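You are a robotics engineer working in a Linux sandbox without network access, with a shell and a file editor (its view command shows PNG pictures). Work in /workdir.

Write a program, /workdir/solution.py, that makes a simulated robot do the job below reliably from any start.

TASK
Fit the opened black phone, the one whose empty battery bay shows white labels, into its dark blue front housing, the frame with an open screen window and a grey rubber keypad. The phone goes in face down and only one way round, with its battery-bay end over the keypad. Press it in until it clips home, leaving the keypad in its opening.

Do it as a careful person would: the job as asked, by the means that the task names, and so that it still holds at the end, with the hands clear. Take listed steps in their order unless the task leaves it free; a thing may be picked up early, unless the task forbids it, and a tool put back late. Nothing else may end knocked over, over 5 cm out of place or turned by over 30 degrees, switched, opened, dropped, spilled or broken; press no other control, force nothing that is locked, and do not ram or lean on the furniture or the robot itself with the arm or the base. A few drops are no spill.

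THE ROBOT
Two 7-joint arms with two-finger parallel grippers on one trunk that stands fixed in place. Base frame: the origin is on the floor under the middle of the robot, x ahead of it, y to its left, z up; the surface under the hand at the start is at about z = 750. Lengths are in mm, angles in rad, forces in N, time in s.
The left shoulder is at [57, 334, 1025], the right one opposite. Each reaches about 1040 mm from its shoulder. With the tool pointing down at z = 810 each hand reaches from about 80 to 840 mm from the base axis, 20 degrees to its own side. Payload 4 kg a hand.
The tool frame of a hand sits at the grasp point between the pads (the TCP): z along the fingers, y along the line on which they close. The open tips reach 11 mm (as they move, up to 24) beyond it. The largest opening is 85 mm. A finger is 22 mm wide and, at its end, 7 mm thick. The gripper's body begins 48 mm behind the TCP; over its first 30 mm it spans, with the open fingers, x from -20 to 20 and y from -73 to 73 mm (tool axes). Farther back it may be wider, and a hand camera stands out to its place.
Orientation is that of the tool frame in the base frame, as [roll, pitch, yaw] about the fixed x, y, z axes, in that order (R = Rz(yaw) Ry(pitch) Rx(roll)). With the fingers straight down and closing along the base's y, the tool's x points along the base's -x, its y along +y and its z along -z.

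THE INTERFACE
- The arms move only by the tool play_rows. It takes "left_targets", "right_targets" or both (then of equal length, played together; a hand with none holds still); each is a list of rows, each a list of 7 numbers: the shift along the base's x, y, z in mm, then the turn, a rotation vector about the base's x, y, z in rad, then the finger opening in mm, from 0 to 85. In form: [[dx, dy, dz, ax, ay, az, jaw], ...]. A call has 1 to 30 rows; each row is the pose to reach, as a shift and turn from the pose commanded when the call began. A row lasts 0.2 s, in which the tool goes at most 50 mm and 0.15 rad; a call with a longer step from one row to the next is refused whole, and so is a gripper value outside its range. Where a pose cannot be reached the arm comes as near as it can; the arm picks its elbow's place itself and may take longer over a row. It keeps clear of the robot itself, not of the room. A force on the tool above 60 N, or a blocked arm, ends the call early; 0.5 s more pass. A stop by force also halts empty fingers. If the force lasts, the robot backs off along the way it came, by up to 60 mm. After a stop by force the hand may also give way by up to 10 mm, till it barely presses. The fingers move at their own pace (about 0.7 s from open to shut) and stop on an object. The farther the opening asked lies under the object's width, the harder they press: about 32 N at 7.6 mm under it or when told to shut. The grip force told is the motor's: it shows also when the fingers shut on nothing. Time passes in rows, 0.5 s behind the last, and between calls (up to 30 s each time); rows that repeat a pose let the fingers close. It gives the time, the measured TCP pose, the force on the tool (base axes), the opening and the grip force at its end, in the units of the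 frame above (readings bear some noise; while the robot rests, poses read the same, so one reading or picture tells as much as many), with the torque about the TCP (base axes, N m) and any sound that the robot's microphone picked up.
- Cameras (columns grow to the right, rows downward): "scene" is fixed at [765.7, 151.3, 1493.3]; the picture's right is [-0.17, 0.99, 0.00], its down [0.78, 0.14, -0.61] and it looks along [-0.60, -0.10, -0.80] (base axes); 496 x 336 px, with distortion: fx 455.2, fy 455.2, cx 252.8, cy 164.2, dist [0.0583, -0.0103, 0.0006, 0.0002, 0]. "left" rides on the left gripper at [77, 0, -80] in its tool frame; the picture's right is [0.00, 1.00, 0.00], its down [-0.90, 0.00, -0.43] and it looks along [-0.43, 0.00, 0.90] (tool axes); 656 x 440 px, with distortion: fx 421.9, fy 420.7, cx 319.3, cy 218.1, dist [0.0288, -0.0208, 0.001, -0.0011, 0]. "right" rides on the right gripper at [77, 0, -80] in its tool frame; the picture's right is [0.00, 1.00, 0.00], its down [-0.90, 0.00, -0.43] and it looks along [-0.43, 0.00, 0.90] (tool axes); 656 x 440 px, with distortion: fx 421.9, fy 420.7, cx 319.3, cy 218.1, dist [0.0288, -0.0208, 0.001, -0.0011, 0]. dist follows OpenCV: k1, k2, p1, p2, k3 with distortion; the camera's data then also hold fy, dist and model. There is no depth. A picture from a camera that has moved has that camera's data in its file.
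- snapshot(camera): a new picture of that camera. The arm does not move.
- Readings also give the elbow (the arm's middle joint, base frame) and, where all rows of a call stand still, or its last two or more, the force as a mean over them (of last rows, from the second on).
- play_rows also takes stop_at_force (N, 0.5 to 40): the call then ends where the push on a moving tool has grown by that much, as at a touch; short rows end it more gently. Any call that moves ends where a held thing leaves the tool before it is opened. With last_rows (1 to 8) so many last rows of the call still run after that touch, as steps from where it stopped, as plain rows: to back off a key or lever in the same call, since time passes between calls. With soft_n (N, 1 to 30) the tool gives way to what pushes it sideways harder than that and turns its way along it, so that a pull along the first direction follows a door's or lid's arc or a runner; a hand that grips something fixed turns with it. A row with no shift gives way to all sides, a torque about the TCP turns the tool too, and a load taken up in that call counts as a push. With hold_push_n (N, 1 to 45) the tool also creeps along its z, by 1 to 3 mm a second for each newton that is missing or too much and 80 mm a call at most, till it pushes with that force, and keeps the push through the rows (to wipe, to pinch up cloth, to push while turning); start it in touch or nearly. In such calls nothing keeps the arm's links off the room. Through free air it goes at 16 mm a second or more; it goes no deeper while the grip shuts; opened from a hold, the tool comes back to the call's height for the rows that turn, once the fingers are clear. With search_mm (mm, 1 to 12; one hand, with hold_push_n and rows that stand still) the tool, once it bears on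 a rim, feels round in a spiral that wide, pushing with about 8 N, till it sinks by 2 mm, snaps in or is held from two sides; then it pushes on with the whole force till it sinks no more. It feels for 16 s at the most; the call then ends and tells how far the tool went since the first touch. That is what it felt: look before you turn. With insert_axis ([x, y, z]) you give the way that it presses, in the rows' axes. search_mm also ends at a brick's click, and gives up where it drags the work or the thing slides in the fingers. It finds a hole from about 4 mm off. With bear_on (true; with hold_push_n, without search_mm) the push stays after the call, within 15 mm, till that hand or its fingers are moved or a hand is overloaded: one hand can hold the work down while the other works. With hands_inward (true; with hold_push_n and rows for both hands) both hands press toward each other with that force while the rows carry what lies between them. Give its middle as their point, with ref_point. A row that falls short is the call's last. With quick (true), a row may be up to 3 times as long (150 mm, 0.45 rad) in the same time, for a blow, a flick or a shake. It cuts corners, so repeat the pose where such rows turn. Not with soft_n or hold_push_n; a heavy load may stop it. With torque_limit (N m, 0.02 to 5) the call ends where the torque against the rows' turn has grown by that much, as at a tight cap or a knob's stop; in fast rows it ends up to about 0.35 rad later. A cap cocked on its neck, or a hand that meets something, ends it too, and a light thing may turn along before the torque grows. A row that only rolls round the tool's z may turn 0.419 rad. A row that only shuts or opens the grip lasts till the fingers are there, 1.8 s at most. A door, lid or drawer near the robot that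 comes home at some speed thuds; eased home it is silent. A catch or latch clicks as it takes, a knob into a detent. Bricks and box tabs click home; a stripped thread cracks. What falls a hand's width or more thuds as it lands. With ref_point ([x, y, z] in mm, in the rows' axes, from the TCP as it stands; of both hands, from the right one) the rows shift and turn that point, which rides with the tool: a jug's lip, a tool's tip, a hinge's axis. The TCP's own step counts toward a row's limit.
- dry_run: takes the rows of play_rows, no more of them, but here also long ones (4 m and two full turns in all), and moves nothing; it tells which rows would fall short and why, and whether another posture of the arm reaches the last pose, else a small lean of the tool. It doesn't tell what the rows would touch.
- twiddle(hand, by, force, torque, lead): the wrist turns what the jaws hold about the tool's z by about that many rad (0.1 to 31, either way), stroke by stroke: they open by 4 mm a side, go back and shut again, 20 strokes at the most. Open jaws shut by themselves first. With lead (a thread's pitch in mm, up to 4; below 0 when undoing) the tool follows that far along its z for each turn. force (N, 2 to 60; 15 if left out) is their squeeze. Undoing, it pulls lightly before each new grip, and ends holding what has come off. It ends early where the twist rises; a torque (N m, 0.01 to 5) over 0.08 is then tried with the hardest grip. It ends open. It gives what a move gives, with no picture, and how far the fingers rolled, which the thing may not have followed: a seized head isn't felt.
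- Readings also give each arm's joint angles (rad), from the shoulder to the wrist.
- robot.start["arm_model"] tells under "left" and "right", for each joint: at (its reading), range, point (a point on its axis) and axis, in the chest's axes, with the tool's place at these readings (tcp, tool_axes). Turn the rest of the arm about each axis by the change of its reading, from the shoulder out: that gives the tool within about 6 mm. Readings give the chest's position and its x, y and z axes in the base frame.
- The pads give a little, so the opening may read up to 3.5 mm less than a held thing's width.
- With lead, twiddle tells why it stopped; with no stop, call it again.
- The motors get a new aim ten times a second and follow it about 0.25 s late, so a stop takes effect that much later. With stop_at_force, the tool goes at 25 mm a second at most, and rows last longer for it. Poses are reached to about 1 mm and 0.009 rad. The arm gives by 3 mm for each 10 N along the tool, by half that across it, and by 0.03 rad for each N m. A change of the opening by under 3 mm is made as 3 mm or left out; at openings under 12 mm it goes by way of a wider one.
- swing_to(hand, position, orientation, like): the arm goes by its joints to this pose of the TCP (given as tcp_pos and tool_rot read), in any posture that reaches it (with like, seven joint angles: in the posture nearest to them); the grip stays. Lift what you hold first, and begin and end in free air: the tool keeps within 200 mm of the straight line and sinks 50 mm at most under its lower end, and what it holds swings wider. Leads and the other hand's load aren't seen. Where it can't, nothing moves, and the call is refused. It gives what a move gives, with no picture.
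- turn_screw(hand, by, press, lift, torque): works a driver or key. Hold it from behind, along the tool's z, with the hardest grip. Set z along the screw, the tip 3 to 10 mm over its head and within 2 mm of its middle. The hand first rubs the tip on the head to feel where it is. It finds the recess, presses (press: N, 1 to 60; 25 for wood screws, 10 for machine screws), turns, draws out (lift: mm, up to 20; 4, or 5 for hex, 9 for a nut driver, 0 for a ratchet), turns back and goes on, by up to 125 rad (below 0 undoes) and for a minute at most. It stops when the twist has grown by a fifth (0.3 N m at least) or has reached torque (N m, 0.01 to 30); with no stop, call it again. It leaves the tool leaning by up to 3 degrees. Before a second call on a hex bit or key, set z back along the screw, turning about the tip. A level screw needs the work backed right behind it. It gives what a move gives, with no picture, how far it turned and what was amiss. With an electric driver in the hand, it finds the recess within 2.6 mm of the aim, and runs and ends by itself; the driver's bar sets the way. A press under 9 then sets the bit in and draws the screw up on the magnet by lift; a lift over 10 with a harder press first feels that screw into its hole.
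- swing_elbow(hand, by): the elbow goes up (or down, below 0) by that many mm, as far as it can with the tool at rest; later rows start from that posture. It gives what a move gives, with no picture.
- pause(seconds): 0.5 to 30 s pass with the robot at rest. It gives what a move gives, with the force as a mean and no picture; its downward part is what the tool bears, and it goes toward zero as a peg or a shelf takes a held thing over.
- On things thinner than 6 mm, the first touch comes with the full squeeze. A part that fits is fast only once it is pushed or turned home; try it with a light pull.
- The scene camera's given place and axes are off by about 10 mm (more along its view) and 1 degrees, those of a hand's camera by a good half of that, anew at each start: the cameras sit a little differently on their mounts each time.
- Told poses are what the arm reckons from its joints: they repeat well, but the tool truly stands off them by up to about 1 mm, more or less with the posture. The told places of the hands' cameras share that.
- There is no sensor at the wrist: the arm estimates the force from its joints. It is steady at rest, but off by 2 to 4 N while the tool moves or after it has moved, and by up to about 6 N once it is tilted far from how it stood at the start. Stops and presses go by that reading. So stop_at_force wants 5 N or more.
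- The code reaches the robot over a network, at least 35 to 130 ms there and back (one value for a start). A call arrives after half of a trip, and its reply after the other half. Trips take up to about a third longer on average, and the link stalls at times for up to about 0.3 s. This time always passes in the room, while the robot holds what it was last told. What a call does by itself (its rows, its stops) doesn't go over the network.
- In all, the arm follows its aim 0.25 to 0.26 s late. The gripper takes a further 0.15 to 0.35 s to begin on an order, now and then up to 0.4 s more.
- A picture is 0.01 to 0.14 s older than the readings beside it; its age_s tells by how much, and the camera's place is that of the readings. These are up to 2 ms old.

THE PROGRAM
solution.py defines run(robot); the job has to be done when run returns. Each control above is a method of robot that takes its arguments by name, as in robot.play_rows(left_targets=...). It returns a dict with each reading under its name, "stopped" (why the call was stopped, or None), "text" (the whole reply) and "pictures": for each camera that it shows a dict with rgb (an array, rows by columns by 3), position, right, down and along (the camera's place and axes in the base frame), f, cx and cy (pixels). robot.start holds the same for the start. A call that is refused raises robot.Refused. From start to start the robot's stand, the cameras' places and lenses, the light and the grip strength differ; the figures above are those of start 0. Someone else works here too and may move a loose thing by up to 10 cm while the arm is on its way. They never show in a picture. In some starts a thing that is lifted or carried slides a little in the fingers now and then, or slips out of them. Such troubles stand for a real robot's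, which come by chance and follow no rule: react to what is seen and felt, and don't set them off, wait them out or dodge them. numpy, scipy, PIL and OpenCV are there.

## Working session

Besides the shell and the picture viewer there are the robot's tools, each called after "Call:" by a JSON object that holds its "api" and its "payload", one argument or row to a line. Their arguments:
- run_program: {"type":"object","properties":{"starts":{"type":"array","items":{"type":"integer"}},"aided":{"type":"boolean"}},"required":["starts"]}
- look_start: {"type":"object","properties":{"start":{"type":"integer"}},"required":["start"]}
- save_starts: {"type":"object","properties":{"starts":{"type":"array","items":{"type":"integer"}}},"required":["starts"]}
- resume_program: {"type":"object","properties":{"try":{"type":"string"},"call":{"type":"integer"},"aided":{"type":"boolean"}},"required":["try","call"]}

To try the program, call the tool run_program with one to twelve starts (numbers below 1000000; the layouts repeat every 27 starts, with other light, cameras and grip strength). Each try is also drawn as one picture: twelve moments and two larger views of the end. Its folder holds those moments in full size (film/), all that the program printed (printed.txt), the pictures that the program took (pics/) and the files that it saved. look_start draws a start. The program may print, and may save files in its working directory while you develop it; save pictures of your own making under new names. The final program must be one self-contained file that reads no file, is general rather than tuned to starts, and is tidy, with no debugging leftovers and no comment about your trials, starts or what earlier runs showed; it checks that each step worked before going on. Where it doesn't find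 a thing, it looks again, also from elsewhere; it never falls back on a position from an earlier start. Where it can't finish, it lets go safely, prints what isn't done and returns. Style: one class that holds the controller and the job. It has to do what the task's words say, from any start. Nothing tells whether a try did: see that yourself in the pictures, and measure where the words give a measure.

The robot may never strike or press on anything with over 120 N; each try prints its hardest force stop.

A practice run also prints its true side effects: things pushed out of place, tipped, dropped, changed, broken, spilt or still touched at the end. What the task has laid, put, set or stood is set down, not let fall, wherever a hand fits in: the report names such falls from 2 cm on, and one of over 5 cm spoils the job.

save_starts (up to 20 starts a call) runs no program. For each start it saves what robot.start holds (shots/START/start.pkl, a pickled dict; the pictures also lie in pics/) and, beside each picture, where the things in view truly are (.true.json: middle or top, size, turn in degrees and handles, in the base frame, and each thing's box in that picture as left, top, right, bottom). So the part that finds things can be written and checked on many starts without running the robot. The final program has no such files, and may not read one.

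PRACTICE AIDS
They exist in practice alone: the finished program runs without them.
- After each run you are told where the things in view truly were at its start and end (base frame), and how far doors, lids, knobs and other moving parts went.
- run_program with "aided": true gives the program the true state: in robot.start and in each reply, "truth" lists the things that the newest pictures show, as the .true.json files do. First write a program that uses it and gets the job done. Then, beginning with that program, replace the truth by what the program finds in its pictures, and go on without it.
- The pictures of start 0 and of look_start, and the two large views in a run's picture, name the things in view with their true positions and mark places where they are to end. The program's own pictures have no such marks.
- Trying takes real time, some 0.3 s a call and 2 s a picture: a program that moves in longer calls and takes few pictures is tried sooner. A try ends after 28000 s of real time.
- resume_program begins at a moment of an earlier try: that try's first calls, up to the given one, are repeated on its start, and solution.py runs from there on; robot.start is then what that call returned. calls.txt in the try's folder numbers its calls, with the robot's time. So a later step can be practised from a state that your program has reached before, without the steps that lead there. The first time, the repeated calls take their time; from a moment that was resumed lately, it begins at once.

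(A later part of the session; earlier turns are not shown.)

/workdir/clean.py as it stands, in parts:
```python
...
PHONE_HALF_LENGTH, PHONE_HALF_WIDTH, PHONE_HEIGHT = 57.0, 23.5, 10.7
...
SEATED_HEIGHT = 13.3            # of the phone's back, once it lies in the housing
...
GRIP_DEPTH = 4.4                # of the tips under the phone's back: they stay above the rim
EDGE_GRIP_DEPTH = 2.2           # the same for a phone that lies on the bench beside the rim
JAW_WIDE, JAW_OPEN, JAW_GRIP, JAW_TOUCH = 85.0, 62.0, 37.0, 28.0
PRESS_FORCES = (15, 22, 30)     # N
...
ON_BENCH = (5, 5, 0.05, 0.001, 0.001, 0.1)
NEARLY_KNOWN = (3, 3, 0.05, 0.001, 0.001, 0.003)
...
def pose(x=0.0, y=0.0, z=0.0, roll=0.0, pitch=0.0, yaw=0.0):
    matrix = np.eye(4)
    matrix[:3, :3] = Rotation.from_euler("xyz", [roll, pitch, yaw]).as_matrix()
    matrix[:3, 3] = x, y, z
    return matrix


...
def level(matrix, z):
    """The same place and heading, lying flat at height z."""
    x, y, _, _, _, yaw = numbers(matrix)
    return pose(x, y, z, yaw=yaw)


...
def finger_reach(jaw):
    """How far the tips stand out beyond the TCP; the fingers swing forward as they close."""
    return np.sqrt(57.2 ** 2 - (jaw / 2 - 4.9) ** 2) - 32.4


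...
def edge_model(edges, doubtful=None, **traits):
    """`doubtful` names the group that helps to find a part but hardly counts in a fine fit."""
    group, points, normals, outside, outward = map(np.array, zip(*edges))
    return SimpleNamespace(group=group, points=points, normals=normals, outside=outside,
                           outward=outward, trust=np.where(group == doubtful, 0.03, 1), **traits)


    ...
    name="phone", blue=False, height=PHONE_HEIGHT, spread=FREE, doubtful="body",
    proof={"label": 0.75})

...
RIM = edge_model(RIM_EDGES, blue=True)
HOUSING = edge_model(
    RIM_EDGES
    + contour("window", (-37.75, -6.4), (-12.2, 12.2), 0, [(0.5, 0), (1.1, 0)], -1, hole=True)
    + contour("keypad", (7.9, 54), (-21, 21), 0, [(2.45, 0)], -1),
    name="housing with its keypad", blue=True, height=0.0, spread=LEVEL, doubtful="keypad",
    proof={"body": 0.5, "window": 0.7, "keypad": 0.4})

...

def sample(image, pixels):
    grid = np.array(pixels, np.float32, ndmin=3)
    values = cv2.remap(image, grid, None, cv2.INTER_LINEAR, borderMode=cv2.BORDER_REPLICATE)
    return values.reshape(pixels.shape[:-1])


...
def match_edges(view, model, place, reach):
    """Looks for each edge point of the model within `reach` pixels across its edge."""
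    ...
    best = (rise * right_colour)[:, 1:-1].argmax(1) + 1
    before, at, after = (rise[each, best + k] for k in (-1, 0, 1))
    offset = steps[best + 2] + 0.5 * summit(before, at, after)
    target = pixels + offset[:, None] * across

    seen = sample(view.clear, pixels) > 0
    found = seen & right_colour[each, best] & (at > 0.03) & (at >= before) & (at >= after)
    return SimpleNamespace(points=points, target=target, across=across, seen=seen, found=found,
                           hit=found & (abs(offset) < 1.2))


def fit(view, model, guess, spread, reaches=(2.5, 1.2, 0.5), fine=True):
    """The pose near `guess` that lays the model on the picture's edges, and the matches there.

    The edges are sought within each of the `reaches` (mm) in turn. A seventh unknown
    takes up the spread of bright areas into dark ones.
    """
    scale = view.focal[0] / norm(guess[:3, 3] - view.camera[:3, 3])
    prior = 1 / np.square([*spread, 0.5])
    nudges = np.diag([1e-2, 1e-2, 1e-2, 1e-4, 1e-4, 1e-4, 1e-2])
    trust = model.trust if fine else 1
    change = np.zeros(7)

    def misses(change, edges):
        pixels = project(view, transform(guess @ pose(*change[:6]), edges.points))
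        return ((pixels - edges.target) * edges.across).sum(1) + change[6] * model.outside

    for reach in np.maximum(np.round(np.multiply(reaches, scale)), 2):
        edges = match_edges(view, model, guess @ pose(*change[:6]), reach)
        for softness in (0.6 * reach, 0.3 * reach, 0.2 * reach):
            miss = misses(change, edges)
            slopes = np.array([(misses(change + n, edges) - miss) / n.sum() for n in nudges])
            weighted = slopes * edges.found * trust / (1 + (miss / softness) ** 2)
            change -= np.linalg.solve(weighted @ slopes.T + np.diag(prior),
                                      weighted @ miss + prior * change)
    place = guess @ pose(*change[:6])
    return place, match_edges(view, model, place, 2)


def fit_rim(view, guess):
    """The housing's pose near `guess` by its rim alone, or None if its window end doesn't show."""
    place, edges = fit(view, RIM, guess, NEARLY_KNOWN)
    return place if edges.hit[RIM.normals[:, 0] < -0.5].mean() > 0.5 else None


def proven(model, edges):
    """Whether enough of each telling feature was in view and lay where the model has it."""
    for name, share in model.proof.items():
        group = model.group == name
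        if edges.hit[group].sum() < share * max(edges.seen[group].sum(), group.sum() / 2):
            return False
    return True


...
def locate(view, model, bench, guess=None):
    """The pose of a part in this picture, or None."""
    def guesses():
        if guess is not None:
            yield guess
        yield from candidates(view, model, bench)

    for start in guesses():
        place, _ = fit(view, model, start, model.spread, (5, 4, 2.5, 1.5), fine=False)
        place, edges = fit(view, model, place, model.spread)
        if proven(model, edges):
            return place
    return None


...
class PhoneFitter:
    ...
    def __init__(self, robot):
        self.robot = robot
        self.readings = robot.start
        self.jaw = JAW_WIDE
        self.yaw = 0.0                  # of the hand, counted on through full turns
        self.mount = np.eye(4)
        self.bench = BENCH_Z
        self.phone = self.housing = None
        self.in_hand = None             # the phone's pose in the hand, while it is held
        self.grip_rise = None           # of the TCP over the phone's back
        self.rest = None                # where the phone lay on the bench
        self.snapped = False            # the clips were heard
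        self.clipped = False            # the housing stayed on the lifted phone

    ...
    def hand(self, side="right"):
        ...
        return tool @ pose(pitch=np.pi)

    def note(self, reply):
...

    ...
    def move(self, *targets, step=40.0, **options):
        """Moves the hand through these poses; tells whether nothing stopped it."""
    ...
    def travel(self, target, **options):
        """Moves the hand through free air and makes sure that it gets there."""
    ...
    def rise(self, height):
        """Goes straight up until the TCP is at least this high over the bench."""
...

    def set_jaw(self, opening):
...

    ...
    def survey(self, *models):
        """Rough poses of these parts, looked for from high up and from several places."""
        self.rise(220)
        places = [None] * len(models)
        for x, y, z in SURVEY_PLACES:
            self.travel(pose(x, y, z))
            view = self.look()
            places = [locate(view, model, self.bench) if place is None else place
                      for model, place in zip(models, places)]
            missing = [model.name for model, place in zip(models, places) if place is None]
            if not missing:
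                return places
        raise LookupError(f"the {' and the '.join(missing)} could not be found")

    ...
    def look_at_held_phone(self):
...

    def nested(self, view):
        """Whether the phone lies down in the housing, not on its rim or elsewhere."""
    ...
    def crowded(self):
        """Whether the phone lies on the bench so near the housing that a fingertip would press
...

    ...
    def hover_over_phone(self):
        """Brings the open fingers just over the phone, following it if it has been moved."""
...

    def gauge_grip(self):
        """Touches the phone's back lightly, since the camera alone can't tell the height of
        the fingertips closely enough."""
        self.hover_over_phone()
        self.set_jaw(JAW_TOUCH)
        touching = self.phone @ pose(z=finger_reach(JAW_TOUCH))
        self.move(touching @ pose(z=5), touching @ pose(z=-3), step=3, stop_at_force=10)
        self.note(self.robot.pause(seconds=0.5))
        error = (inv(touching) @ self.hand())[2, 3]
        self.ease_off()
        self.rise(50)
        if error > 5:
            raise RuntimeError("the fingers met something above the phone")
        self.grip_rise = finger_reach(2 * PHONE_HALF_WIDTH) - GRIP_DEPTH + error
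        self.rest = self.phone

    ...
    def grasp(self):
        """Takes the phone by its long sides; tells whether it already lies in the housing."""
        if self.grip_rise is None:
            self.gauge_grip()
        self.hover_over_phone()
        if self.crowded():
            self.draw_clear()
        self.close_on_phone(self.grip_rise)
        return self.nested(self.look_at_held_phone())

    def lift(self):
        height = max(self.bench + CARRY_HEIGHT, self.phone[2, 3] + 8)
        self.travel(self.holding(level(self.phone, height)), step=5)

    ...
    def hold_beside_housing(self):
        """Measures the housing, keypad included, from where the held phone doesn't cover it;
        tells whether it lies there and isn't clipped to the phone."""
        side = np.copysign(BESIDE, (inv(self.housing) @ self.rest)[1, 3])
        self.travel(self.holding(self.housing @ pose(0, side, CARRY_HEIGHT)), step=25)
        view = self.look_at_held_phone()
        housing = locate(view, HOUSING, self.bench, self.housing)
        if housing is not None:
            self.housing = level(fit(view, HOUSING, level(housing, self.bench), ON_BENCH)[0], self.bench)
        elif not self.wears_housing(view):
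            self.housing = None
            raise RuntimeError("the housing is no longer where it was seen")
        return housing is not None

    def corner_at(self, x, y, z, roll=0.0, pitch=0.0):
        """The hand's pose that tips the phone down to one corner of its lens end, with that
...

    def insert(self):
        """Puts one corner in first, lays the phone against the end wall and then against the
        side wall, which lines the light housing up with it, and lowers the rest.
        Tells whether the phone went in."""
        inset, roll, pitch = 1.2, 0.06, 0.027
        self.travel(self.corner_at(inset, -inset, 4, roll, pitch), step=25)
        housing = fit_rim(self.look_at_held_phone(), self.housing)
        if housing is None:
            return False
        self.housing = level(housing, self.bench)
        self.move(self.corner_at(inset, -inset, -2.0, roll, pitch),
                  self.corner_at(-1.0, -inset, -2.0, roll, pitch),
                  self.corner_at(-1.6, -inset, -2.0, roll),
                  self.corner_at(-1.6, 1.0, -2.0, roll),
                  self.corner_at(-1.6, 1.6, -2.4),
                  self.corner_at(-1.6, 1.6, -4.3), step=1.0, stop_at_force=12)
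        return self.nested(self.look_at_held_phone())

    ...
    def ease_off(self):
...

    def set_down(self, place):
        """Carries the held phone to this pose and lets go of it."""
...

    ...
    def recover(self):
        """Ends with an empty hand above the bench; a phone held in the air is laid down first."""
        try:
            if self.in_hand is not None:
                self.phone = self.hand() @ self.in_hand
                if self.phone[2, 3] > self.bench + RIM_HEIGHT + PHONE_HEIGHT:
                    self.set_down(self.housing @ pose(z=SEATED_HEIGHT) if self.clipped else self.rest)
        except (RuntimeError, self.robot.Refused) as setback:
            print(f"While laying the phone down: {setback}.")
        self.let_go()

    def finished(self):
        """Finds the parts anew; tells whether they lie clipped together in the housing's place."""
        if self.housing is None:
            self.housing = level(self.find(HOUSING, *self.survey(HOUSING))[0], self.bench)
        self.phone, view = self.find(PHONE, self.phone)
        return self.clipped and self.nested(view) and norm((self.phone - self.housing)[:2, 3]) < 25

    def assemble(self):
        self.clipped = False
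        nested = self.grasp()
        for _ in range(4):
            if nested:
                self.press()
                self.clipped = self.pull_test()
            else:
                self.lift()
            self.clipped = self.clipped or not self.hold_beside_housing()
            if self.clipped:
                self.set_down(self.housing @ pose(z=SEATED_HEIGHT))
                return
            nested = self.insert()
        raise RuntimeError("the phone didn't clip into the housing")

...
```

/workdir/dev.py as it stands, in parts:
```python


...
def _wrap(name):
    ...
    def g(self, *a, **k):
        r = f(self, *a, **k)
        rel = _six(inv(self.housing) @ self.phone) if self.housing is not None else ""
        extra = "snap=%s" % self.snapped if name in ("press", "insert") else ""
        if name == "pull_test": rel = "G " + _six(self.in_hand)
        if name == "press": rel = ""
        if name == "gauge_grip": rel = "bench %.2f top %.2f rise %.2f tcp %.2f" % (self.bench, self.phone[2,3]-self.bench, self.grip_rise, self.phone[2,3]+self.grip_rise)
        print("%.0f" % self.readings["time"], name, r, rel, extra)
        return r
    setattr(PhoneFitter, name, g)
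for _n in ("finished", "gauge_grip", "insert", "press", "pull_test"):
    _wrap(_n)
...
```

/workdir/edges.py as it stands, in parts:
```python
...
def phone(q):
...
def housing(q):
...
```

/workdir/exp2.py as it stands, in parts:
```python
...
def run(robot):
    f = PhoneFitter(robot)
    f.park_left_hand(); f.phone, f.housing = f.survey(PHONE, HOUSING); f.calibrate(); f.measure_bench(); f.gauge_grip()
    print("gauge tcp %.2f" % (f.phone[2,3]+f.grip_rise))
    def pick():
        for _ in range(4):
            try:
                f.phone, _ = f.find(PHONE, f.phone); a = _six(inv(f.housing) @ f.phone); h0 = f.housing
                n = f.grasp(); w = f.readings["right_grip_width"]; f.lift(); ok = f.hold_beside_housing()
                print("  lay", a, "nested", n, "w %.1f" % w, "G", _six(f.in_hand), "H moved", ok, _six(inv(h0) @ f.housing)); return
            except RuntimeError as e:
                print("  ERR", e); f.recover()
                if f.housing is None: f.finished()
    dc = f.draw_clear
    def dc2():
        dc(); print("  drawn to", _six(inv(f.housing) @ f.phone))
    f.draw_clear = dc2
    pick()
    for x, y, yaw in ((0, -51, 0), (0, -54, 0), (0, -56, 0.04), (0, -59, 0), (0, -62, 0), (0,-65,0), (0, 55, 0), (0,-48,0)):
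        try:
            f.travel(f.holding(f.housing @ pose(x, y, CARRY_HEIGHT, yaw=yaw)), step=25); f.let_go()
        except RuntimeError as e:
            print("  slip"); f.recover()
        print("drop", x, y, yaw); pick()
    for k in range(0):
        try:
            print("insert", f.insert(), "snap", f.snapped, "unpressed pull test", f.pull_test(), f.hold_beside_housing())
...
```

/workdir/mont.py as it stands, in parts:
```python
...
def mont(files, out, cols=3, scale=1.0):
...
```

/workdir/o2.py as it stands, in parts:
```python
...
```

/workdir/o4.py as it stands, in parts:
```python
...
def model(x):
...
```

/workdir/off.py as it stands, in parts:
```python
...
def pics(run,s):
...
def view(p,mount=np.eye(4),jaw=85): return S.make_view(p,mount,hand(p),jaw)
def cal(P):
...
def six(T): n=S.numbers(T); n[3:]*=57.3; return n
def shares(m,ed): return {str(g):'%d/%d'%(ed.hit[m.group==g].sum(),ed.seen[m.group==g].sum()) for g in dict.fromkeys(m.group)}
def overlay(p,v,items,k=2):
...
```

View /workdir/tmp/a.png

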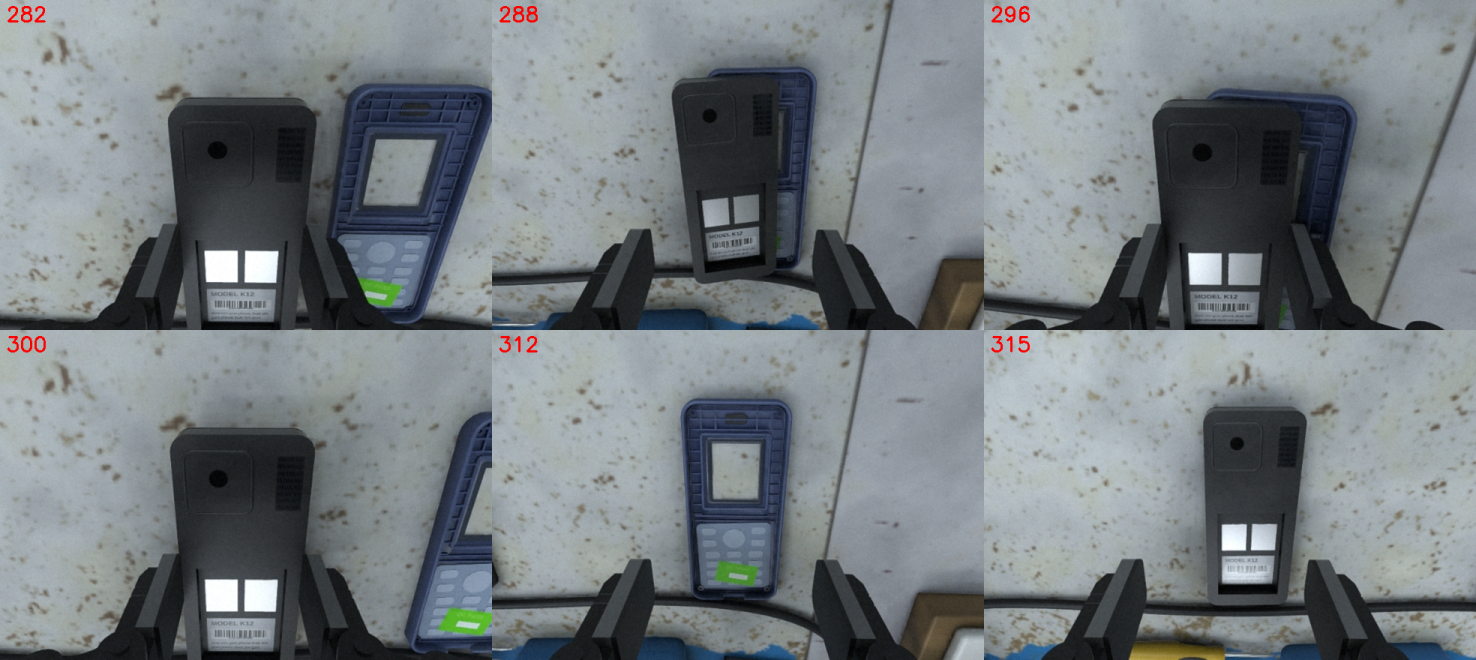

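```bash
cd /workdir; python - <<'E'
s=open('clean.py').read()
def rep(a,b,n=1):
    global s
    assert s.count(a)>=1,a
    s=s.replace(a,b) if n==0 else s.replace(a,b,n)
old=s[s.index("    def gauge_grip(self):"):s.index("    def lift(self):")]
new='''    def tips_at(self, jaw, depth, x=0.0):
        """The hand's pose that has the tips, at this opening, this deep under the phone's back."""
        return self.phone @ pose(x, 0, finger_reach(jaw) + self.tip_error - depth)

    def gauge_tips(self):
        """Touches the phone's back lightly, since the camera alone can't tell the height of
        the fingertips closely enough."""
        self.hover_over_phone()
        self.set_jaw(JAW_NARROW)
        touching = self.phone @ pose(-10, 0, finger_reach(JAW_NARROW))
        self.move(touching @ pose(z=5), touching @ pose(z=-3), step=3, stop_at_force=10)
        self.note(self.robot.pause(seconds=0.5))
        error = (inv(touching) @ self.hand())[2, 3]
        self.ease_off()
        self.rise(50)
        if error > 5:
            raise RuntimeError("the fingers met something above the phone")
        self.tip_error, self.rest = error, self.phone

    def draw_clear(self):
        """Slides the phone away from the housing with the fingertips in its battery bay."""
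        away = pose(y=-np.copysign(28, (inv(self.phone) @ self.housing)[1, 3]))
        in_bay = self.tips_at(JAW_NARROW, 3.5, x=17)
        self.set_jaw(JAW_NARROW)
        if self.move(in_bay @ pose(z=8), in_bay, in_bay @ away, step=5, stop_at_force=8):
            self.phone = self.phone @ away @ pose(y=-0.15 * away[1, 3])
        self.rise(50)
        self.hover_over_phone()
        if self.crowded():
            raise RuntimeError("the phone didn't come clear of the housing")

    def grasp(self):
        """Takes the phone by its long sides; tells whether it already lies in the housing."""
        if self.tip_error is None:
            self.gauge_tips()
        self.hover_over_phone()
        if self.crowded():
            self.draw_clear()
        grip = self.tips_at(2 * PHONE_HALF_WIDTH, GRIP_DEPTH)
        if not self.move(grip, step=5, stop_at_force=8):
            raise RuntimeError("the fingers met something beside the phone")
        self.set_jaw(JAW_GRIP)
        if not -3.5 < self.readings["right_grip_width"] - 2 * PHONE_HALF_WIDTH < 1:
            raise RuntimeError("the fingers didn't close on the phone's sides")
        self.in_hand = inv(grip) @ self.phone
        return self.nested(self.look_at_held_phone())

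'''
rep(old,new)
rep("self.phone = self.phone @ away @ pose(y=-0.15 * away[1, 3])","self.phone = self.phone @ away")
rep('''EDGE_GRIP_DEPTH = 2.2           # the same for a phone that lies on the bench beside the rim
''','')
rep("JAW_GRIP, JAW_TOUCH = 85.0, 62.0, 37.0, 28.0","JAW_GRIP, JAW_NARROW = 85.0, 62.0, 37.0, 14.0")
rep('''        self.grip_rise = None           # of the TCP over the phone's back
        self.rest = None                # where the phone lay on the bench
''','''        self.tip_error = None           # how much lower the tips stand than the camera has them
        self.rest = None                # where the phone lay on the bench
        self.home = None                # where the housing lay before the phone came over it
''')
rep('''ON_BENCH)[0], self.bench)
''','''ON_BENCH)[0], self.bench)
            if self.home is None:
                self.home = self.housing
''')
rep("self.travel(self.corner_at(inset, -inset, 4, roll, pitch), step=25)","self.travel(self.corner_at(inset, -inset, 4, roll, pitch), step=12)")
rep("self.set_down(self.housing @ pose(z=SEATED_HEIGHT) if self.clipped else self.rest)","self.set_down(self.home @ pose(z=SEATED_HEIGHT) if self.clipped else self.rest)")
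rep("norm((self.phone - self.housing)[:2, 3]) < 25","norm((self.phone - self.home)[:2, 3]) < 25")
rep('''                self.set_down(self.housing @ pose(z=SEATED_HEIGHT))
''','''                self.set_down(self.home @ pose(z=SEATED_HEIGHT))
''')
open('clean.py','w').write(s)
s=open('exp2.py').read()
rep('f.gauge_grip()','f.gauge_tips()'); rep('(f.phone[2,3]+f.grip_rise)','f.tips_at(47,GRIP_DEPTH)[2,3]')
rep('''        try:
            f.travel(''','''        if f.in_hand is None: pick()
        if f.in_hand is None: break
        try:
            f.travel(''')
rep("((0, -51, 0), (0, -54, 0), (0, -56, 0.04), (0, -59, 0), (0, -62, 0), (0,-65,0), (0, 55, 0), (0,-48,0))","((0, -51, 0), (0, -55, 0.04), (0, -59, 0), (0, 56, 0), (0,-63,0))")
open('exp2.py','w').write(s)
s=open('dev.py').read()
rep('gauge_grip','gauge_tips',0); rep('self.grip_rise, self.phone[2,3]+self.grip_rise','self.tip_error, self.tips_at(47,GRIP_DEPTH)[2,3]'); rep('rise %.2f','err %.2f'); rep('"pull_test"):','"pull_test", "draw_clear"):')
open('dev.py','w').write(s)
E
cat clean.py exp2.py > solution.py; python -c "import solution"
```

```text
(no output)
```

Call:
{"api": "run_program", "payload": {
  "starts": [106,107,104]
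}}

```text
start 106: the program ran to its end; ended at 374 s after 359 calls; force stops 0; side effects: none; picture: runs/018_start106/film.png
truly, at the start (base frame, mm): phone front housing middle [410.0, 90.0, 754.0], turned 90.0 degrees; hot air handpiece middle [584.0, -238.0, 795.0], turned -180.0 degrees; hot air station middle [545.0, -316.0, 817.0], turned -90.0 degrees; hot air heat knob middle [469.0, -302.0, 808.0], turned to -0.0 degrees (shut -120.0, open 120.0); red screwdriver middle [536.0, -88.0, 756.0], turned 98.0 degrees; yellow screwdriver middle [513.0, -78.0, 756.0], turned 87.0 degrees; hot air cradle middle [593.0, -238.0, 780.0], turned 90.0 degrees; hot air switch middle [474.0, -345.0, 807.0], turned to 12.0 degrees (shut 12.0, open -12.0); board brush middle [625.0, -70.0, 758.0], turned 94.0 degrees; hot air station plug middle [510.0, 300.0, 783.0], turned 90.0 degrees; opened keypad phone middle [410.0, -50.0, 756.0], turned 90.0 degrees; loudspeaker module middle [705.0, -155.0, 752.0], turned 140.0 degrees; cracked phone shell middle [702.0, -115.0, 753.0], turned 91.0 degrees; board shield middle [695.0, -80.0, 752.0], turned 93.0 degrees; grey phone battery middle [545.0, 150.0, 753.0], turned 172.0 degrees; parts tray middle [550.0, 45.0, 759.0], turned 92.0 degrees
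truly, at the end (base frame, mm): phone front housing middle [412.0, 59.0, 754.0], turned 92.0 degrees; opened keypad phone middle [410.0, -50.0, 756.0], turned 90.0 degrees; yellow screwdriver middle [513.0, -78.0, 756.0], turned 87.0 degrees; rubber keypad middle [443.0, 61.0, 751.0], turned 92.0 degrees; red screwdriver middle [536.0, -88.0, 756.0], turned 98.0 degrees; hot air station flex middle [513.0, 68.0, 757.0]; parts tray middle [550.0, 45.0, 759.0], turned 92.0 degrees; board brush middle [625.0, -70.0, 758.0], turned 94.0 degrees; grey phone battery middle [545.0, 150.0, 753.0], turned 172.0 degrees; hot air handpiece middle [584.0, -238.0, 795.0], turned -180.0 degrees; hot air cradle middle [593.0, -238.0, 780.0], turned 90.0 degrees; blue phone battery middle [605.0, 125.0, 753.0], turned -160.0 degrees; black phone charger middle [510.0, 494.0, 792.0], turned 90.0 degrees; charging hub plug middle [510.0, 397.0, 783.0], turned 90.0 degrees; board shield middle [695.0, -80.0, 752.0], turned 93.0 degrees; hot air station middle [545.0, -316.0, 817.0], turned -90.0 degrees
truly, parts that move: hot air heat knob turns from -120 (shut) to 120 (open) degrees: -0 at the start, -0 to -0 on the way, -0 at the end; hot air switch turns from 12 (shut) to -12 (open) degrees: 12 at the start, 12 to 12 on the way, 12 at the end
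gauge tcp 777.12
  ERR the phone slipped out of the fingers
  ERR the phone slipped out of the fingers
  lay 1.8 -94.1 11.2 -1.3 0.1 -6.4 nested False w 46.7 G -0.1 1.3 -18.5 -0.1 -0.1 0.4 H moved True 0.3 0.6 0.0 0.0 0.0 0.1
drop 0 -51 0
  drawn to 2.0 -71.2 11.3 -1.4 0.1 -11.3
  lay 0.9 -48.1 11.1 -1.3 0.2 -0.8 nested False w 46.7 G 0.3 1.0 -18.9 0.0 -0.2 0.3 H moved True 0.1 1.6 0.0 0.0 0.0 -0.9
drop 0 -55 0.04
  drawn to 0.3 -73.7 11.2 -1.2 0.2 -8.5
  lay -1.0 -50.8 10.9 -1.2 -0.1 0.8 nested False w 46.7 G 0.6 1.0 -18.6 0.0 -0.1 0.3 H moved True 0.0 0.0 0.0 0.0 0.0 0.0
drop 0 -59 0
  drawn to 0.2 -80.1 11.0 -1.2 0.1 -8.9
  ERR the phone slipped out of the fingers
  lay 2.4 -73.6 11.3 -1.3 0.3 -9.9 nested False w 46.5 G 0.8 1.0 -18.2 0.0 -0.1 -0.2 H moved True 0.2 0.2 0.0 0.0 0.0 0.1
drop 0 56 0
  drawn to -0.0 84.5 10.8 -1.2 0.1 10.1
  ERR the phone slipped out of the fingers
  ERR the phone slipped out of the fingers
  ERR the phone slipped out of the fingers
  ERR the housing is no longer where it was seen
  ERR the housing is no longer where it was seen
  ERR the phone slipped out of the fingers
  ERR the housing is no longer where it was seen
  ERR the housing is no longer where it was seen

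start 107: the program ran to its end; ended at 246 s after 219 calls; force stops 0; side effects: none; picture: runs/018_start107/film.png
truly, at the start (base frame, mm): phone front housing middle [410.0, 90.0, 754.0], turned 90.0 degrees; hot air handpiece middle [584.0, -238.0, 795.0], turned -180.0 degrees; hot air station middle [545.0, -316.0, 817.0], turned -90.0 degrees; hot air heat knob middle [469.0, -302.0, 808.0], turned to -0.0 degrees (shut -120.0, open 120.0); red screwdriver middle [536.0, -88.0, 756.0], turned 98.0 degrees; yellow screwdriver middle [513.0, -78.0, 756.0], turned 87.0 degrees; hot air cradle middle [593.0, -238.0, 780.0], turned 90.0 degrees; hot air switch middle [474.0, -345.0, 807.0], turned to 12.0 degrees (shut 12.0, open -12.0); board brush middle [625.0, -70.0, 758.0], turned 94.0 degrees; hot air station plug middle [510.0, 300.0, 783.0], turned 90.0 degrees; opened keypad phone middle [410.0, -50.0, 756.0], turned 90.0 degrees; loudspeaker module middle [705.0, -155.0, 752.0], turned 140.0 degrees; cracked phone shell middle [702.0, -115.0, 753.0], turned 91.0 degrees; board shield middle [695.0, -80.0, 752.0], turned 93.0 degrees; charging hub plug middle [510.0, 397.0, 783.0], turned 90.0 degrees; parts tray middle [550.0, 45.0, 759.0], turned 92.0 degrees
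truly, at the end (base frame, mm): phone front housing middle [410.0, 86.0, 754.0], turned 89.0 degrees; opened keypad phone middle [410.0, -49.0, 756.0], turned 90.0 degrees; yellow screwdriver middle [513.0, -78.0, 756.0], turned 87.0 degrees; rubber keypad middle [441.0, 86.0, 751.0], turned 89.0 degrees; red screwdriver middle [536.0, -88.0, 756.0], turned 98.0 degrees; hot air station flex middle [513.0, 68.0, 757.0]; parts tray middle [550.0, 45.0, 759.0], turned 92.0 degrees; board brush middle [625.0, -70.0, 758.0], turned 94.0 degrees; grey phone battery middle [545.0, 150.0, 753.0], turned 172.0 degrees; hot air handpiece middle [584.0, -238.0, 795.0], turned -180.0 degrees; hot air cradle middle [593.0, -238.0, 780.0], turned 90.0 degrees; blue phone battery middle [605.0, 125.0, 753.0], turned -160.0 degrees; black phone charger middle [510.0, 494.0, 792.0], turned 90.0 degrees; charging hub plug middle [510.0, 397.0, 783.0], turned 90.0 degrees; board shield middle [695.0, -80.0, 752.0], turned 93.0 degrees; hot air station middle [545.0, -316.0, 817.0], turned -90.0 degrees
truly, parts that move: hot air heat knob turns from -120 (shut) to 120 (open) degrees: -0 at the start, -0 to -0 on the way, -0 at the end; hot air switch turns from 12 (shut) to -12 (open) degrees: 12 at the start, 12 to 12 on the way, 12 at the end
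gauge tcp 777.64
  lay -1.0 -140.0 10.7 -1.2 -0.2 -0.0 nested False w 46.5 G 0.0 -0.7 -16.7 0.5 0.0 0.1 H moved True -0.4 -0.3 0.0 0.0 0.0 0.1
drop 0 -51 0
  drawn to 0.0 -72.3 11.1 -1.0 -0.0 -10.2
  ERR the phone slipped out of the fingers
  ERR the phone slipped out of the fingers
  lay 1.6 -67.5 11.4 -1.1 0.1 -10.4 nested False w 46.8 G -0.1 -0.6 -17.1 0.1 0.3 -0.1 H moved True 0.3 1.6 0.0 0.0 0.0 -0.7
drop 0 -55 0.04
  drawn to 2.8 -76.9 10.9 -1.1 -0.1 -5.4
  lay 0.0 -52.3 11.1 -1.1 -0.1 3.0 nested False w 46.5 G 0.6 -0.7 -17.3 0.1 -0.3 0.2 H moved True -0.1 0.1 0.0 0.0 0.0 0.1
drop 0 -59 0
  drawn to -0.4 -74.1 10.9 -1.1 -0.0 -10.4
  lay -0.8 -49.0 10.8 -1.0 -0.3 -0.9 nested False w 46.8 G -0.2 -0.8 -16.6 0.2 -0.2 -0.1 H moved True -0.0 0.1 0.0 0.0 0.0 -0.4
drop 0 56 0
  drawn to 0.9 82.2 10.7 -1.3 -0.2 9.8
  ERR the phone slipped out of the fingers
  lay 1.1 -11.8 17.4 0.2 -0.5 4.6 nested False w 46.8 G -0.2 -0.8 -16.8 -0.2 -0.0 -0.3 H moved True 0.2 -6.1 0.0 0.0 0.0 0.1
drop 0 -63 0
  drawn to 1.1 -84.7 11.1 -1.1 0.0 -10.0
  lay -0.3 -60.8 11.2 -1.0 0.0 -0.7 nested False w 46.5 G 0.0 -0.5 -16.4 0.1 0.2 0.2 H moved True 0.1 0.2 0.0 0.0 0.0 0.0

start 104: the program ran to its end; ended at 210 s after 194 calls; force stops 0; side effects: none; picture: runs/018_start104/film.png
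truly, at the start (base frame, mm): phone front housing middle [410.0, 40.0, 754.0], turned 90.0 degrees; hot air station plug middle [510.0, 250.0, 783.0], turned 90.0 degrees; hot air station middle [545.0, -366.0, 817.0], turned -90.0 degrees; charging hub plug middle [510.0, 347.0, 783.0], turned 90.0 degrees; hot air heat knob middle [469.0, -352.0, 808.0], turned to -0.0 degrees (shut -120.0, open 120.0); hot air switch middle [474.0, -395.0, 807.0], turned to 12.0 degrees (shut 12.0, open -12.0); steel power unit middle [730.0, 212.0, 786.0], turned 107.0 degrees; cream socket adaptor middle [739.0, 133.0, 841.0], turned 80.0 degrees; hot air handpiece middle [584.0, -288.0, 795.0], turned -180.0 degrees; grey phone battery middle [545.0, 100.0, 753.0], turned 172.0 degrees; black phone charger middle [510.0, 444.0, 792.0], turned 90.0 degrees; blue phone battery middle [605.0, 75.0, 753.0], turned -160.0 degrees; hot air cradle middle [593.0, -288.0, 780.0], turned 90.0 degrees; lilac smartphone middle [775.0, 349.0, 754.0], turned 86.0 degrees; hot air station flex middle [513.0, 18.0, 757.0]; red screwdriver middle [536.0, -138.0, 756.0], turned 98.0 degrees
truly, at the end (base frame, mm): phone front housing middle [410.0, 41.0, 754.0], turned 90.0 degrees; opened keypad phone middle [409.0, -27.0, 756.0], turned 93.0 degrees; rubber keypad middle [441.0, 41.0, 751.0], turned 90.0 degrees; hot air station flex middle [513.0, 18.0, 757.0]; parts tray middle [550.0, -5.0, 759.0], turned 92.0 degrees; yellow screwdriver middle [513.0, -128.0, 756.0], turned 87.0 degrees; grey phone battery middle [545.0, 100.0, 753.0], turned 172.0 degrees; red screwdriver middle [536.0, -138.0, 756.0], turned 98.0 degrees; blue phone battery middle [605.0, 75.0, 753.0], turned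 -160.0 degrees; board brush middle [625.0, -120.0, 758.0], turned 94.0 degrees; black phone charger middle [510.0, 444.0, 792.0], turned 90.0 degrees; charging hub plug middle [510.0, 347.0, 783.0], turned 90.0 degrees; green flux lid middle [698.0, -22.0, 771.0], turned -100.0 degrees; flux jar middle [698.0, -22.0, 762.0], turned -100.0 degrees; soldering station plug middle [510.0, 541.0, 783.0], turned 90.0 degrees; hot air station plug middle [510.0, 250.0, 783.0], turned 90.0 degrees
truly, parts that move: hot air heat knob turns from -120 (shut) to 120 (open) degrees: -0 at the start, -0 to -0 on the way, -0 at the end; hot air switch turns from 12 (shut) to -12 (open) degrees: 12 at the start, 12 to 12 on the way, 12 at the end; meter stand turns from 74 (shut) to 0 (open) degrees: 0 at the start, 0 to 0 on the way, 0 at the end
gauge tcp 777.67
  lay 0.0 -139.7 10.8 -1.3 0.2 0.0 nested False w 46.4 G -0.1 -0.2 -17.9 -0.1 -0.2 0.1 H moved True 0.1 -0.1 0.0 0.0 0.0 0.1
drop 0 -51 0
  drawn to -1.2 -72.5 11.2 -1.2 0.2 -11.3
  lay -1.4 -48.8 11.5 -1.3 0.4 -0.7 nested False w 46.4 G 0.1 -0.3 -18.1 -0.0 0.0 -0.1 H moved True 0.0 0.8 0.0 0.0 0.0 -0.3
drop 0 -55 0.04
  drawn to 0.9 -75.0 11.2 -1.3 0.2 -7.0
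  lay -0.7 -51.2 11.0 -1.4 0.2 2.0 nested False w 46.4 G 0.9 0.2 -16.9 0.1 -0.1 0.1 H moved True -0.0 0.3 0.0 0.0 0.0 -0.0
drop 0 -59 0
  drawn to 0.2 -78.4 11.2 -1.2 0.2 -9.9
  lay -0.4 -54.3 11.1 -1.2 0.3 -1.0 nested False w 46.4 G 0.7 -0.1 -18.2 0.2 0.0 -0.0 H moved True 0.2 -0.1 0.0 0.0 0.0 0.0
drop 0 56 0
  drawn to 1.4 80.8 11.0 -1.1 0.2 8.3
  ERR the phone slipped out of the fingers
  lay -0.2 86.0 11.1 -1.3 0.3 7.5 nested False w 46.4 G -0.4 0.0 -18.0 0.1 -0.2 -0.0 H moved True -0.1 -0.3 0.0 0.0 0.0 -0.0
drop 0 -63 0
  drawn to 0.8 -83.0 11.2 -1.4 0.3 -11.0
  lay -0.6 -59.8 11.3 -1.1 0.3 -1.0 nested False w 46.4 G -0.0 -0.3 -17.1 0.5 -0.2 0.1 H moved True 0.2 0.2 0.0 0.0 0.0 0.0
While laying the phone down: the phone slipped out of the fingers.
```

```bash
cd /workdir; cat > o8.py <<'E'
from off import *
P=pics(18,106); ks=list(P); mount,z=cal(P); print(six(mount),z)
sel=[k for k in ks if k>225]
for k in sel: print(k,six(hand(P[k]))[[0,1,2,5]],end='; ')
E
python o8.py
```

```text
[-3.05 -1.17  9.14  0.5   0.26  0.41] 747.4357643322127
228 [410.13  81.69 822.25   2.89]; 231 [409.5  120.99 800.97   7.69]; 235 [409.19 115.84 780.46   7.67]; 242 [410.19 113.17 822.18   7.33]; 245 [407.66 125.73 800.7    9.32]; 249 [408.34 122.34 780.14   8.79]; 257 [409.96  26.31 822.17  -1.18]; 260 [410.39  13.16 800.84  -0.28]; 264 [410.58  17.4  781.16   0.17]; 269 [409.4   26.86 789.14  -0.83]; 281 [ 370.22   20.03 1019.01   -0.04]; 284 [412.11  60.42 823.03   1.38]; 287 [411.31 -48.74 822.21   0.28]; 290 [411.32 -48.74 822.22   0.27]; 293 [410.12 -48.76 796.04  -0.21]; 298 [410.78 -47.64 776.99   0.27]; 302 [414.15  -6.17 789.88   1.79]; 314 [ 370.47   20.42 1018.87   -0.07]; 317 [411.93  59.91 822.74   1.43]; 320 [409.95 -47.69 822.36   0.35]; 323 [410.57 -48.38 822.18  -0.15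]; 326 [411.04 -47.89 796.76  -0.2 ]; 331 [410.41 -48.07 776.93  -0.17]; 337 [410.79 -47.45 821.69  -0.13]; 340 [410.73 -43.11 796.55  -0.15]; 344 [410.05 -42.82 776.99  -0.65]; 349 [414.07  -6.16 788.8    1.62]; 359 [ 371.12   20.5  1020.12    0.21]; 362 [412.08  59.29 821.75   2.04]; 366 [410.56 -47.27 822.56  -0.66]; 369 [409.66 -49.64 822.67  -0.64]; 372 [410.07 -47.36 796.6   -0.69]; 376 [410.   -47.88 776.42  -0.2 ]; 380 [414.17  -7.62 789.31   1.62]; 392 [ 371.07   20.08 1019.68   -0.24]; 395 [411.91  59.88 822.35   1.71]; 398 [410.17 -48.26 821.87  -0.03]; 
```

```bash
cd /workdir; cat > o8.py <<'E'
from off import *
P=pics(18,106); ks=list(P); mount,z=cal(P)
H=S.locate(view(P[317],mount),S.HOUSING,z); print('H',six(H)); 
ims=[]
for k in (302,349,380):
    v=view(P[k],mount,46.6)
    a,_=S.fit(v,S.HOUSING,H,S.HOUSING.spread,(5,4,2.5,1.5),fine=False); a,e=S.fit(v,S.HOUSING,a,S.HOUSING.spread)
    print(k,six(a),shares(S.HOUSING,e),S.proven(S.HOUSING,e))
    a2,e=S.fit(v,S.HOUSING,H,S.ON_BENCH); print('   ',six(a2),shares(S.HOUSING,e))
    ims.append(overlay(P[k],v,[(S.HOUSING,a)]))
v=view(P[317],mount); print(shares(S.HOUSING,S.match_edges(v,S.HOUSING,H,2)))
mont([ims[0][100:,700:],overlay(P[317],v,[(S.HOUSING,H)])[100:,350:962]],'tmp/a.png',2)
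E
rm -f tmp/a.png; python o8.py
```

```text
H [411.83  60.03 747.51   0.17  -0.23   1.83]
302 [412.4   60.14 747.63   0.05  -0.45   1.61] {'body': '63/63', 'window': '46/46', 'keypad': '7/30'} False
    [412.39  60.21 747.51   0.17  -0.23   1.71] {'body': '63/63', 'window': '46/46', 'keypad': '0/30'}
349 [412.56  60.18 747.4    0.09  -0.49   1.61] {'body': '62/62', 'window': '46/46', 'keypad': '1/29'} False
    [412.49  60.1  747.5    0.17  -0.23   1.69] {'body': '62/62', 'window': '46/46', 'keypad': '0/29'}
380 [412.28  59.96 747.63   0.03  -0.39   1.64] {'body': '61/61', 'window': '46/46', 'keypad': '7/30'} False
    [412.28  60.04 747.51   0.17  -0.23   1.72] {'body': '61/61', 'window': '46/46', 'keypad': '0/31'}
{'body': '116/117', 'window': '46/46', 'keypad': '43/74'}
```

View /workdir/tmp/a.png

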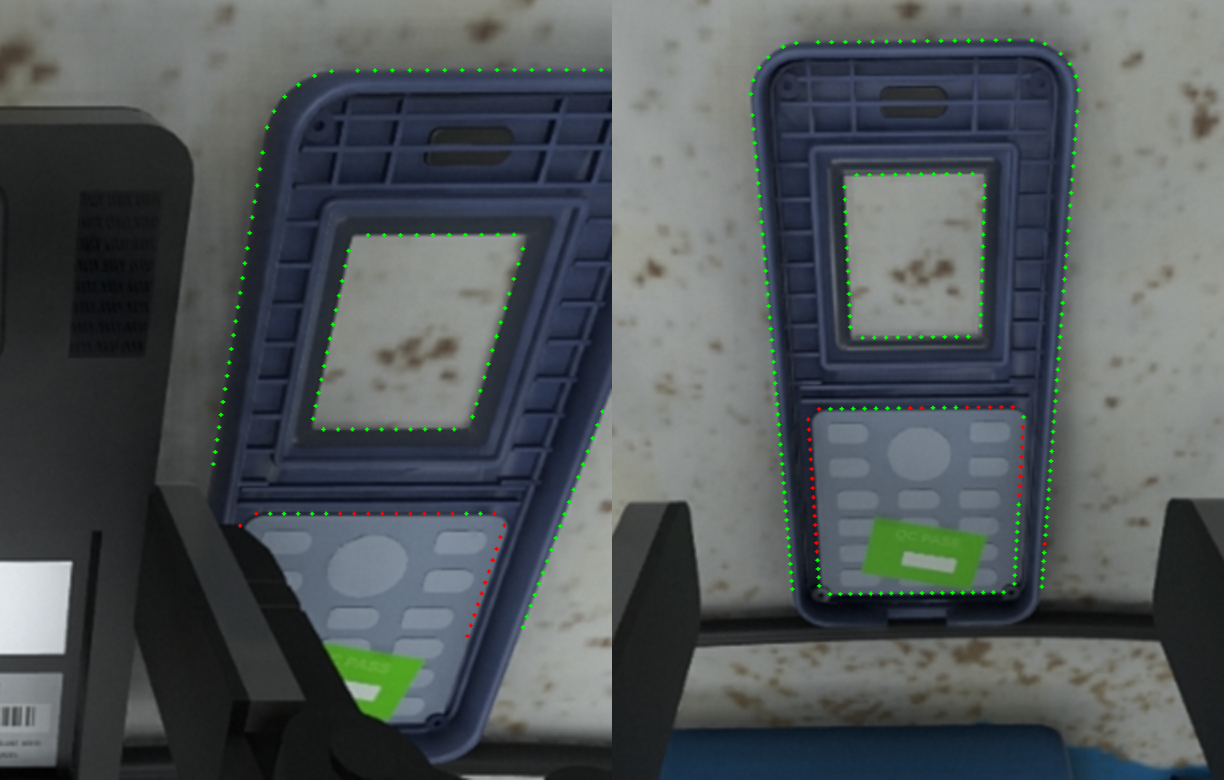

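```bash
cd /workdir; python - <<'E'
s=open('clean.py').read()
def rep(a,b):
    global s
    assert s.count(a)==1,(s.count(a),a)
    s=s.replace(a,b)
rep('''    """`doubtful` names the group that helps to find a part but hardly counts in a fine fit."""
''','''    """`doubtful` names the group that helps to find a part but hardly counts in a fine fit.
    `proof` gives, for each telling group, the share that has to match and its play in mm."""
''')
rep('proof={"label": 0.75}','proof={"label": (0.75, 0)}')
rep('proof={"body": 0.5, "window": 0.7, "keypad": 0.4}','proof={"body": (0.5, 0), "window": (0.7, 0), "keypad": (0.4, 1.2)}')
rep("hit=found & (abs(offset) < 1.2))","hit=found & (abs(offset) < reach - 0.8))")
rep('''    """The pose near `guess` that lays the model on the picture's edges, and the matches there.
''','''    """The pose near `guess` that lays the model on the picture's edges.
''')
rep('''    scale = view.focal[0] / norm(guess[:3, 3] - view.camera[:3, 3])
    prior''','''    prior''')
rep("for reach in np.maximum(np.round(np.multiply(reaches, scale)), 2):","for reach in np.maximum(in_pixels(view, guess, reaches), 2):")
rep('''    place = guess @ pose(*change[:6])
    return place, match_edges(view, model, place, 2)
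''','''    return guess @ pose(*change[:6])
''')
rep('''    place, edges = fit(view, RIM, guess, NEARLY_KNOWN)
    return place if edges.hit[RIM.normals[:, 0] < -0.5].mean() > 0.5 else None
''','''    place = fit(view, RIM, guess, NEARLY_KNOWN)
    window_end = match_edges(view, RIM, place, 2).hit[RIM.normals[:, 0] < -0.5]
    return place if window_end.mean() > 0.5 else None
''')
rep('''def proven(model, edges):
    """Whether enough of each telling feature was in view and lay where the model has it."""
    for name, share in model.proof.items():
''','''def proven(view, model, place):
    """Whether enough of each telling feature is in view and lies where the model has it."""
    for name, (share, play) in model.proof.items():
        edges = match_edges(view, model, place, 2 + in_pixels(view, place, play))
''')
rep('''        place, _ = fit(view, model, start, model.spread, (5, 4, 2.5, 1.5), fine=False)
        place, edges = fit(view, model, place, model.spread)
        if proven(model, edges):
''','''        rough = fit(view, model, start, model.spread, (5, 4, 2.5, 1.5), fine=False)
        place = fit(view, model, rough, model.spread)
        if proven(view, model, place):
''')
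rep('''def sample(image, pixels):''','''def in_pixels(view, place, lengths):
    return np.round(np.multiply(lengths, view.focal[0] / norm((place - view.camera)[:3, 3])))


def sample(image, pixels):''')
rep('''            self.housing = level(fit(view, HOUSING, level(housing, self.bench), ON_BENCH)[0], self.bench)
''','''            housing = fit(view, HOUSING, level(housing, self.bench), ON_BENCH)
            self.housing = level(housing, self.bench)
''')
open('clean.py','w').write(s)
E
cat clean.py dev.py > solution.py
cat > o9.py <<'E'
from off import *
def kp(v,T):
    e=S.match_edges(v,S.HOUSING,T,2+S.in_pixels(v,T,1.2)); return shares(S.HOUSING,e)['keypad']
for run,s,ks in ((18,106,(302,349,380,317,314)),(16,106,(58,94,106,110)),(17,107,(282,312,330,358))):
    P=pics(run,s); mount,z=cal(P)
    for k in ks:
        h=hand(P[k]); v=view(P[k],mount,46.6 if h[2,3]<795 else 62)
        g=S.level(h@S.pose(0,66),z) if h[2,3]<795 else None
        T=S.locate(v,S.HOUSING,z,g); print(run,s,k,None if T is None else (six(T),kp(v,T)))
E
python o9.py; python o1.py | grep -c NONE; python o2.py
```

```text
18 106 302 (array([412.36,  60.11, 747.68,  -0.03,  -0.33,   1.67]), '30/30')
18 106 349 (array([412.52,  60.15, 747.45,   0.  ,  -0.37,   1.68]), '28/29')
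18 106 380 (array([412.24,  59.94, 747.68,  -0.04,  -0.27,   1.71]), '30/31')
18 106 317 (array([411.83,  60.03, 747.51,   0.17,  -0.23,   1.83]), '74/74')
18 106 314 (array([411.66,  59.5 , 747.23,  -0.03,  -0.07,   1.87]), '74/74')
16 106 58 (array([411.32,  91.57, 746.1 ,   0.04,  -0.12,  -0.35]), '31/31')
16 106 94 (array([411.14,  92.2 , 746.87,  -0.26,  -0.95,  -0.2 ]), '20/32')
16 106 106 (array([410.9 ,  90.9 , 747.9 ,  -0.01,   0.04,  -0.29]), '46/74')
16 106 110 (array([410.41,  91.62, 746.78,  -0.03,   0.07,  -0.28]), '56/74')
17 107 282 (array([408.56,  87.21, 750.21,   0.1 ,  -0.13,  -0.06]), '29/30')
17 107 312 (array([407.38, 129.3 , 750.25,  -0.16,  -0.22,   1.6 ]), '72/74')
17 107 330 (array([406.91, 128.98, 750.3 ,   0.06,   0.01,   1.73]), '29/30')
17 107 358 (array([406.91, 130.45, 750.42,   0.1 ,   0.09,   1.33]), '29/31')
0
10 1 ['beside/H:NONE', 'after/P:NONE']
10 6 ['after/P:[-0.43  1.03 -0.09] -0.2 tilt 1.3/1']
10 8 ['beside/P:NONE', 'after/P:[-0.17  0.79  0.39] -0.2 tilt 3.0/3']
10 16 ['beside/P:[ 1.22 -1.07  2.26] 0.1 tilt 7.3/1', 'after/P:[ 0.64 -0.35 -0.51] -0.0 tilt 1.2/1']
10 5 ['beside/P:[0.52 0.69 2.64] -1.0 tilt 6.6/1', 'after/P:[-0.84  0.64  0.5 ] -0.1 tilt 0.9/1']
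8 2 ['lift/P:[ 63.71   2.81 -16.9 ] 179.6 tilt 1.3/1', 'beside/P:NONE', 'over/P:NONE', 'after/P:[-0.39  0.65 -0.41] -0.3 tilt 0.2/0']
8 3 ['after/P:[ 0.8   0.28 -0.66] 0.3 tilt 0.3/0']
8 4 ['lift/P:[ 5.15  0.02 -6.47] 0.3 tilt 3.4/1', 'beside/P:NONE', 'after/P:[-0.18 -0.91 -0.3 ] 0.5 tilt 0.1/0']
8 9 ['lift/P:NONE', 'push/P:[ 0.32  0.3  -1.83] -0.4 tilt 0.4/0', 'after/P:[-0.42 -0.14 -1.45] 0.5 tilt 0.2/0']
8 12 ['P850/P:[ 1.5   0.06 -1.99] -0.0 tilt 1.4/1', 'P810/P:[ 1.35  0.14 -2.31] -0.1 tilt 1.1/1', 'P795/P:[ 1.46  0.14 -2.25] -0.0 tilt 1.1/1', 'lift/P:NONE', 'beside/P:NONE', 'beside/H:[ 1.68  0.13 -2.07] -0.1 tilt 0.2/0', 'over/P:NONE', 'after/P:[ 1.37  0.47 -1.19] -0.7 tilt 10.6/11', 'H810/H:[ 1.98  0.02 -2.47] -0.0 tilt 0.1/0']
8 20 ['lift/P:[ 2.66 -0.01  0.33] -0.9 tilt 7.3/1', 'after/P:[-0.04 -1.06 -0.78] -0.2 tilt 1.2/1']
```

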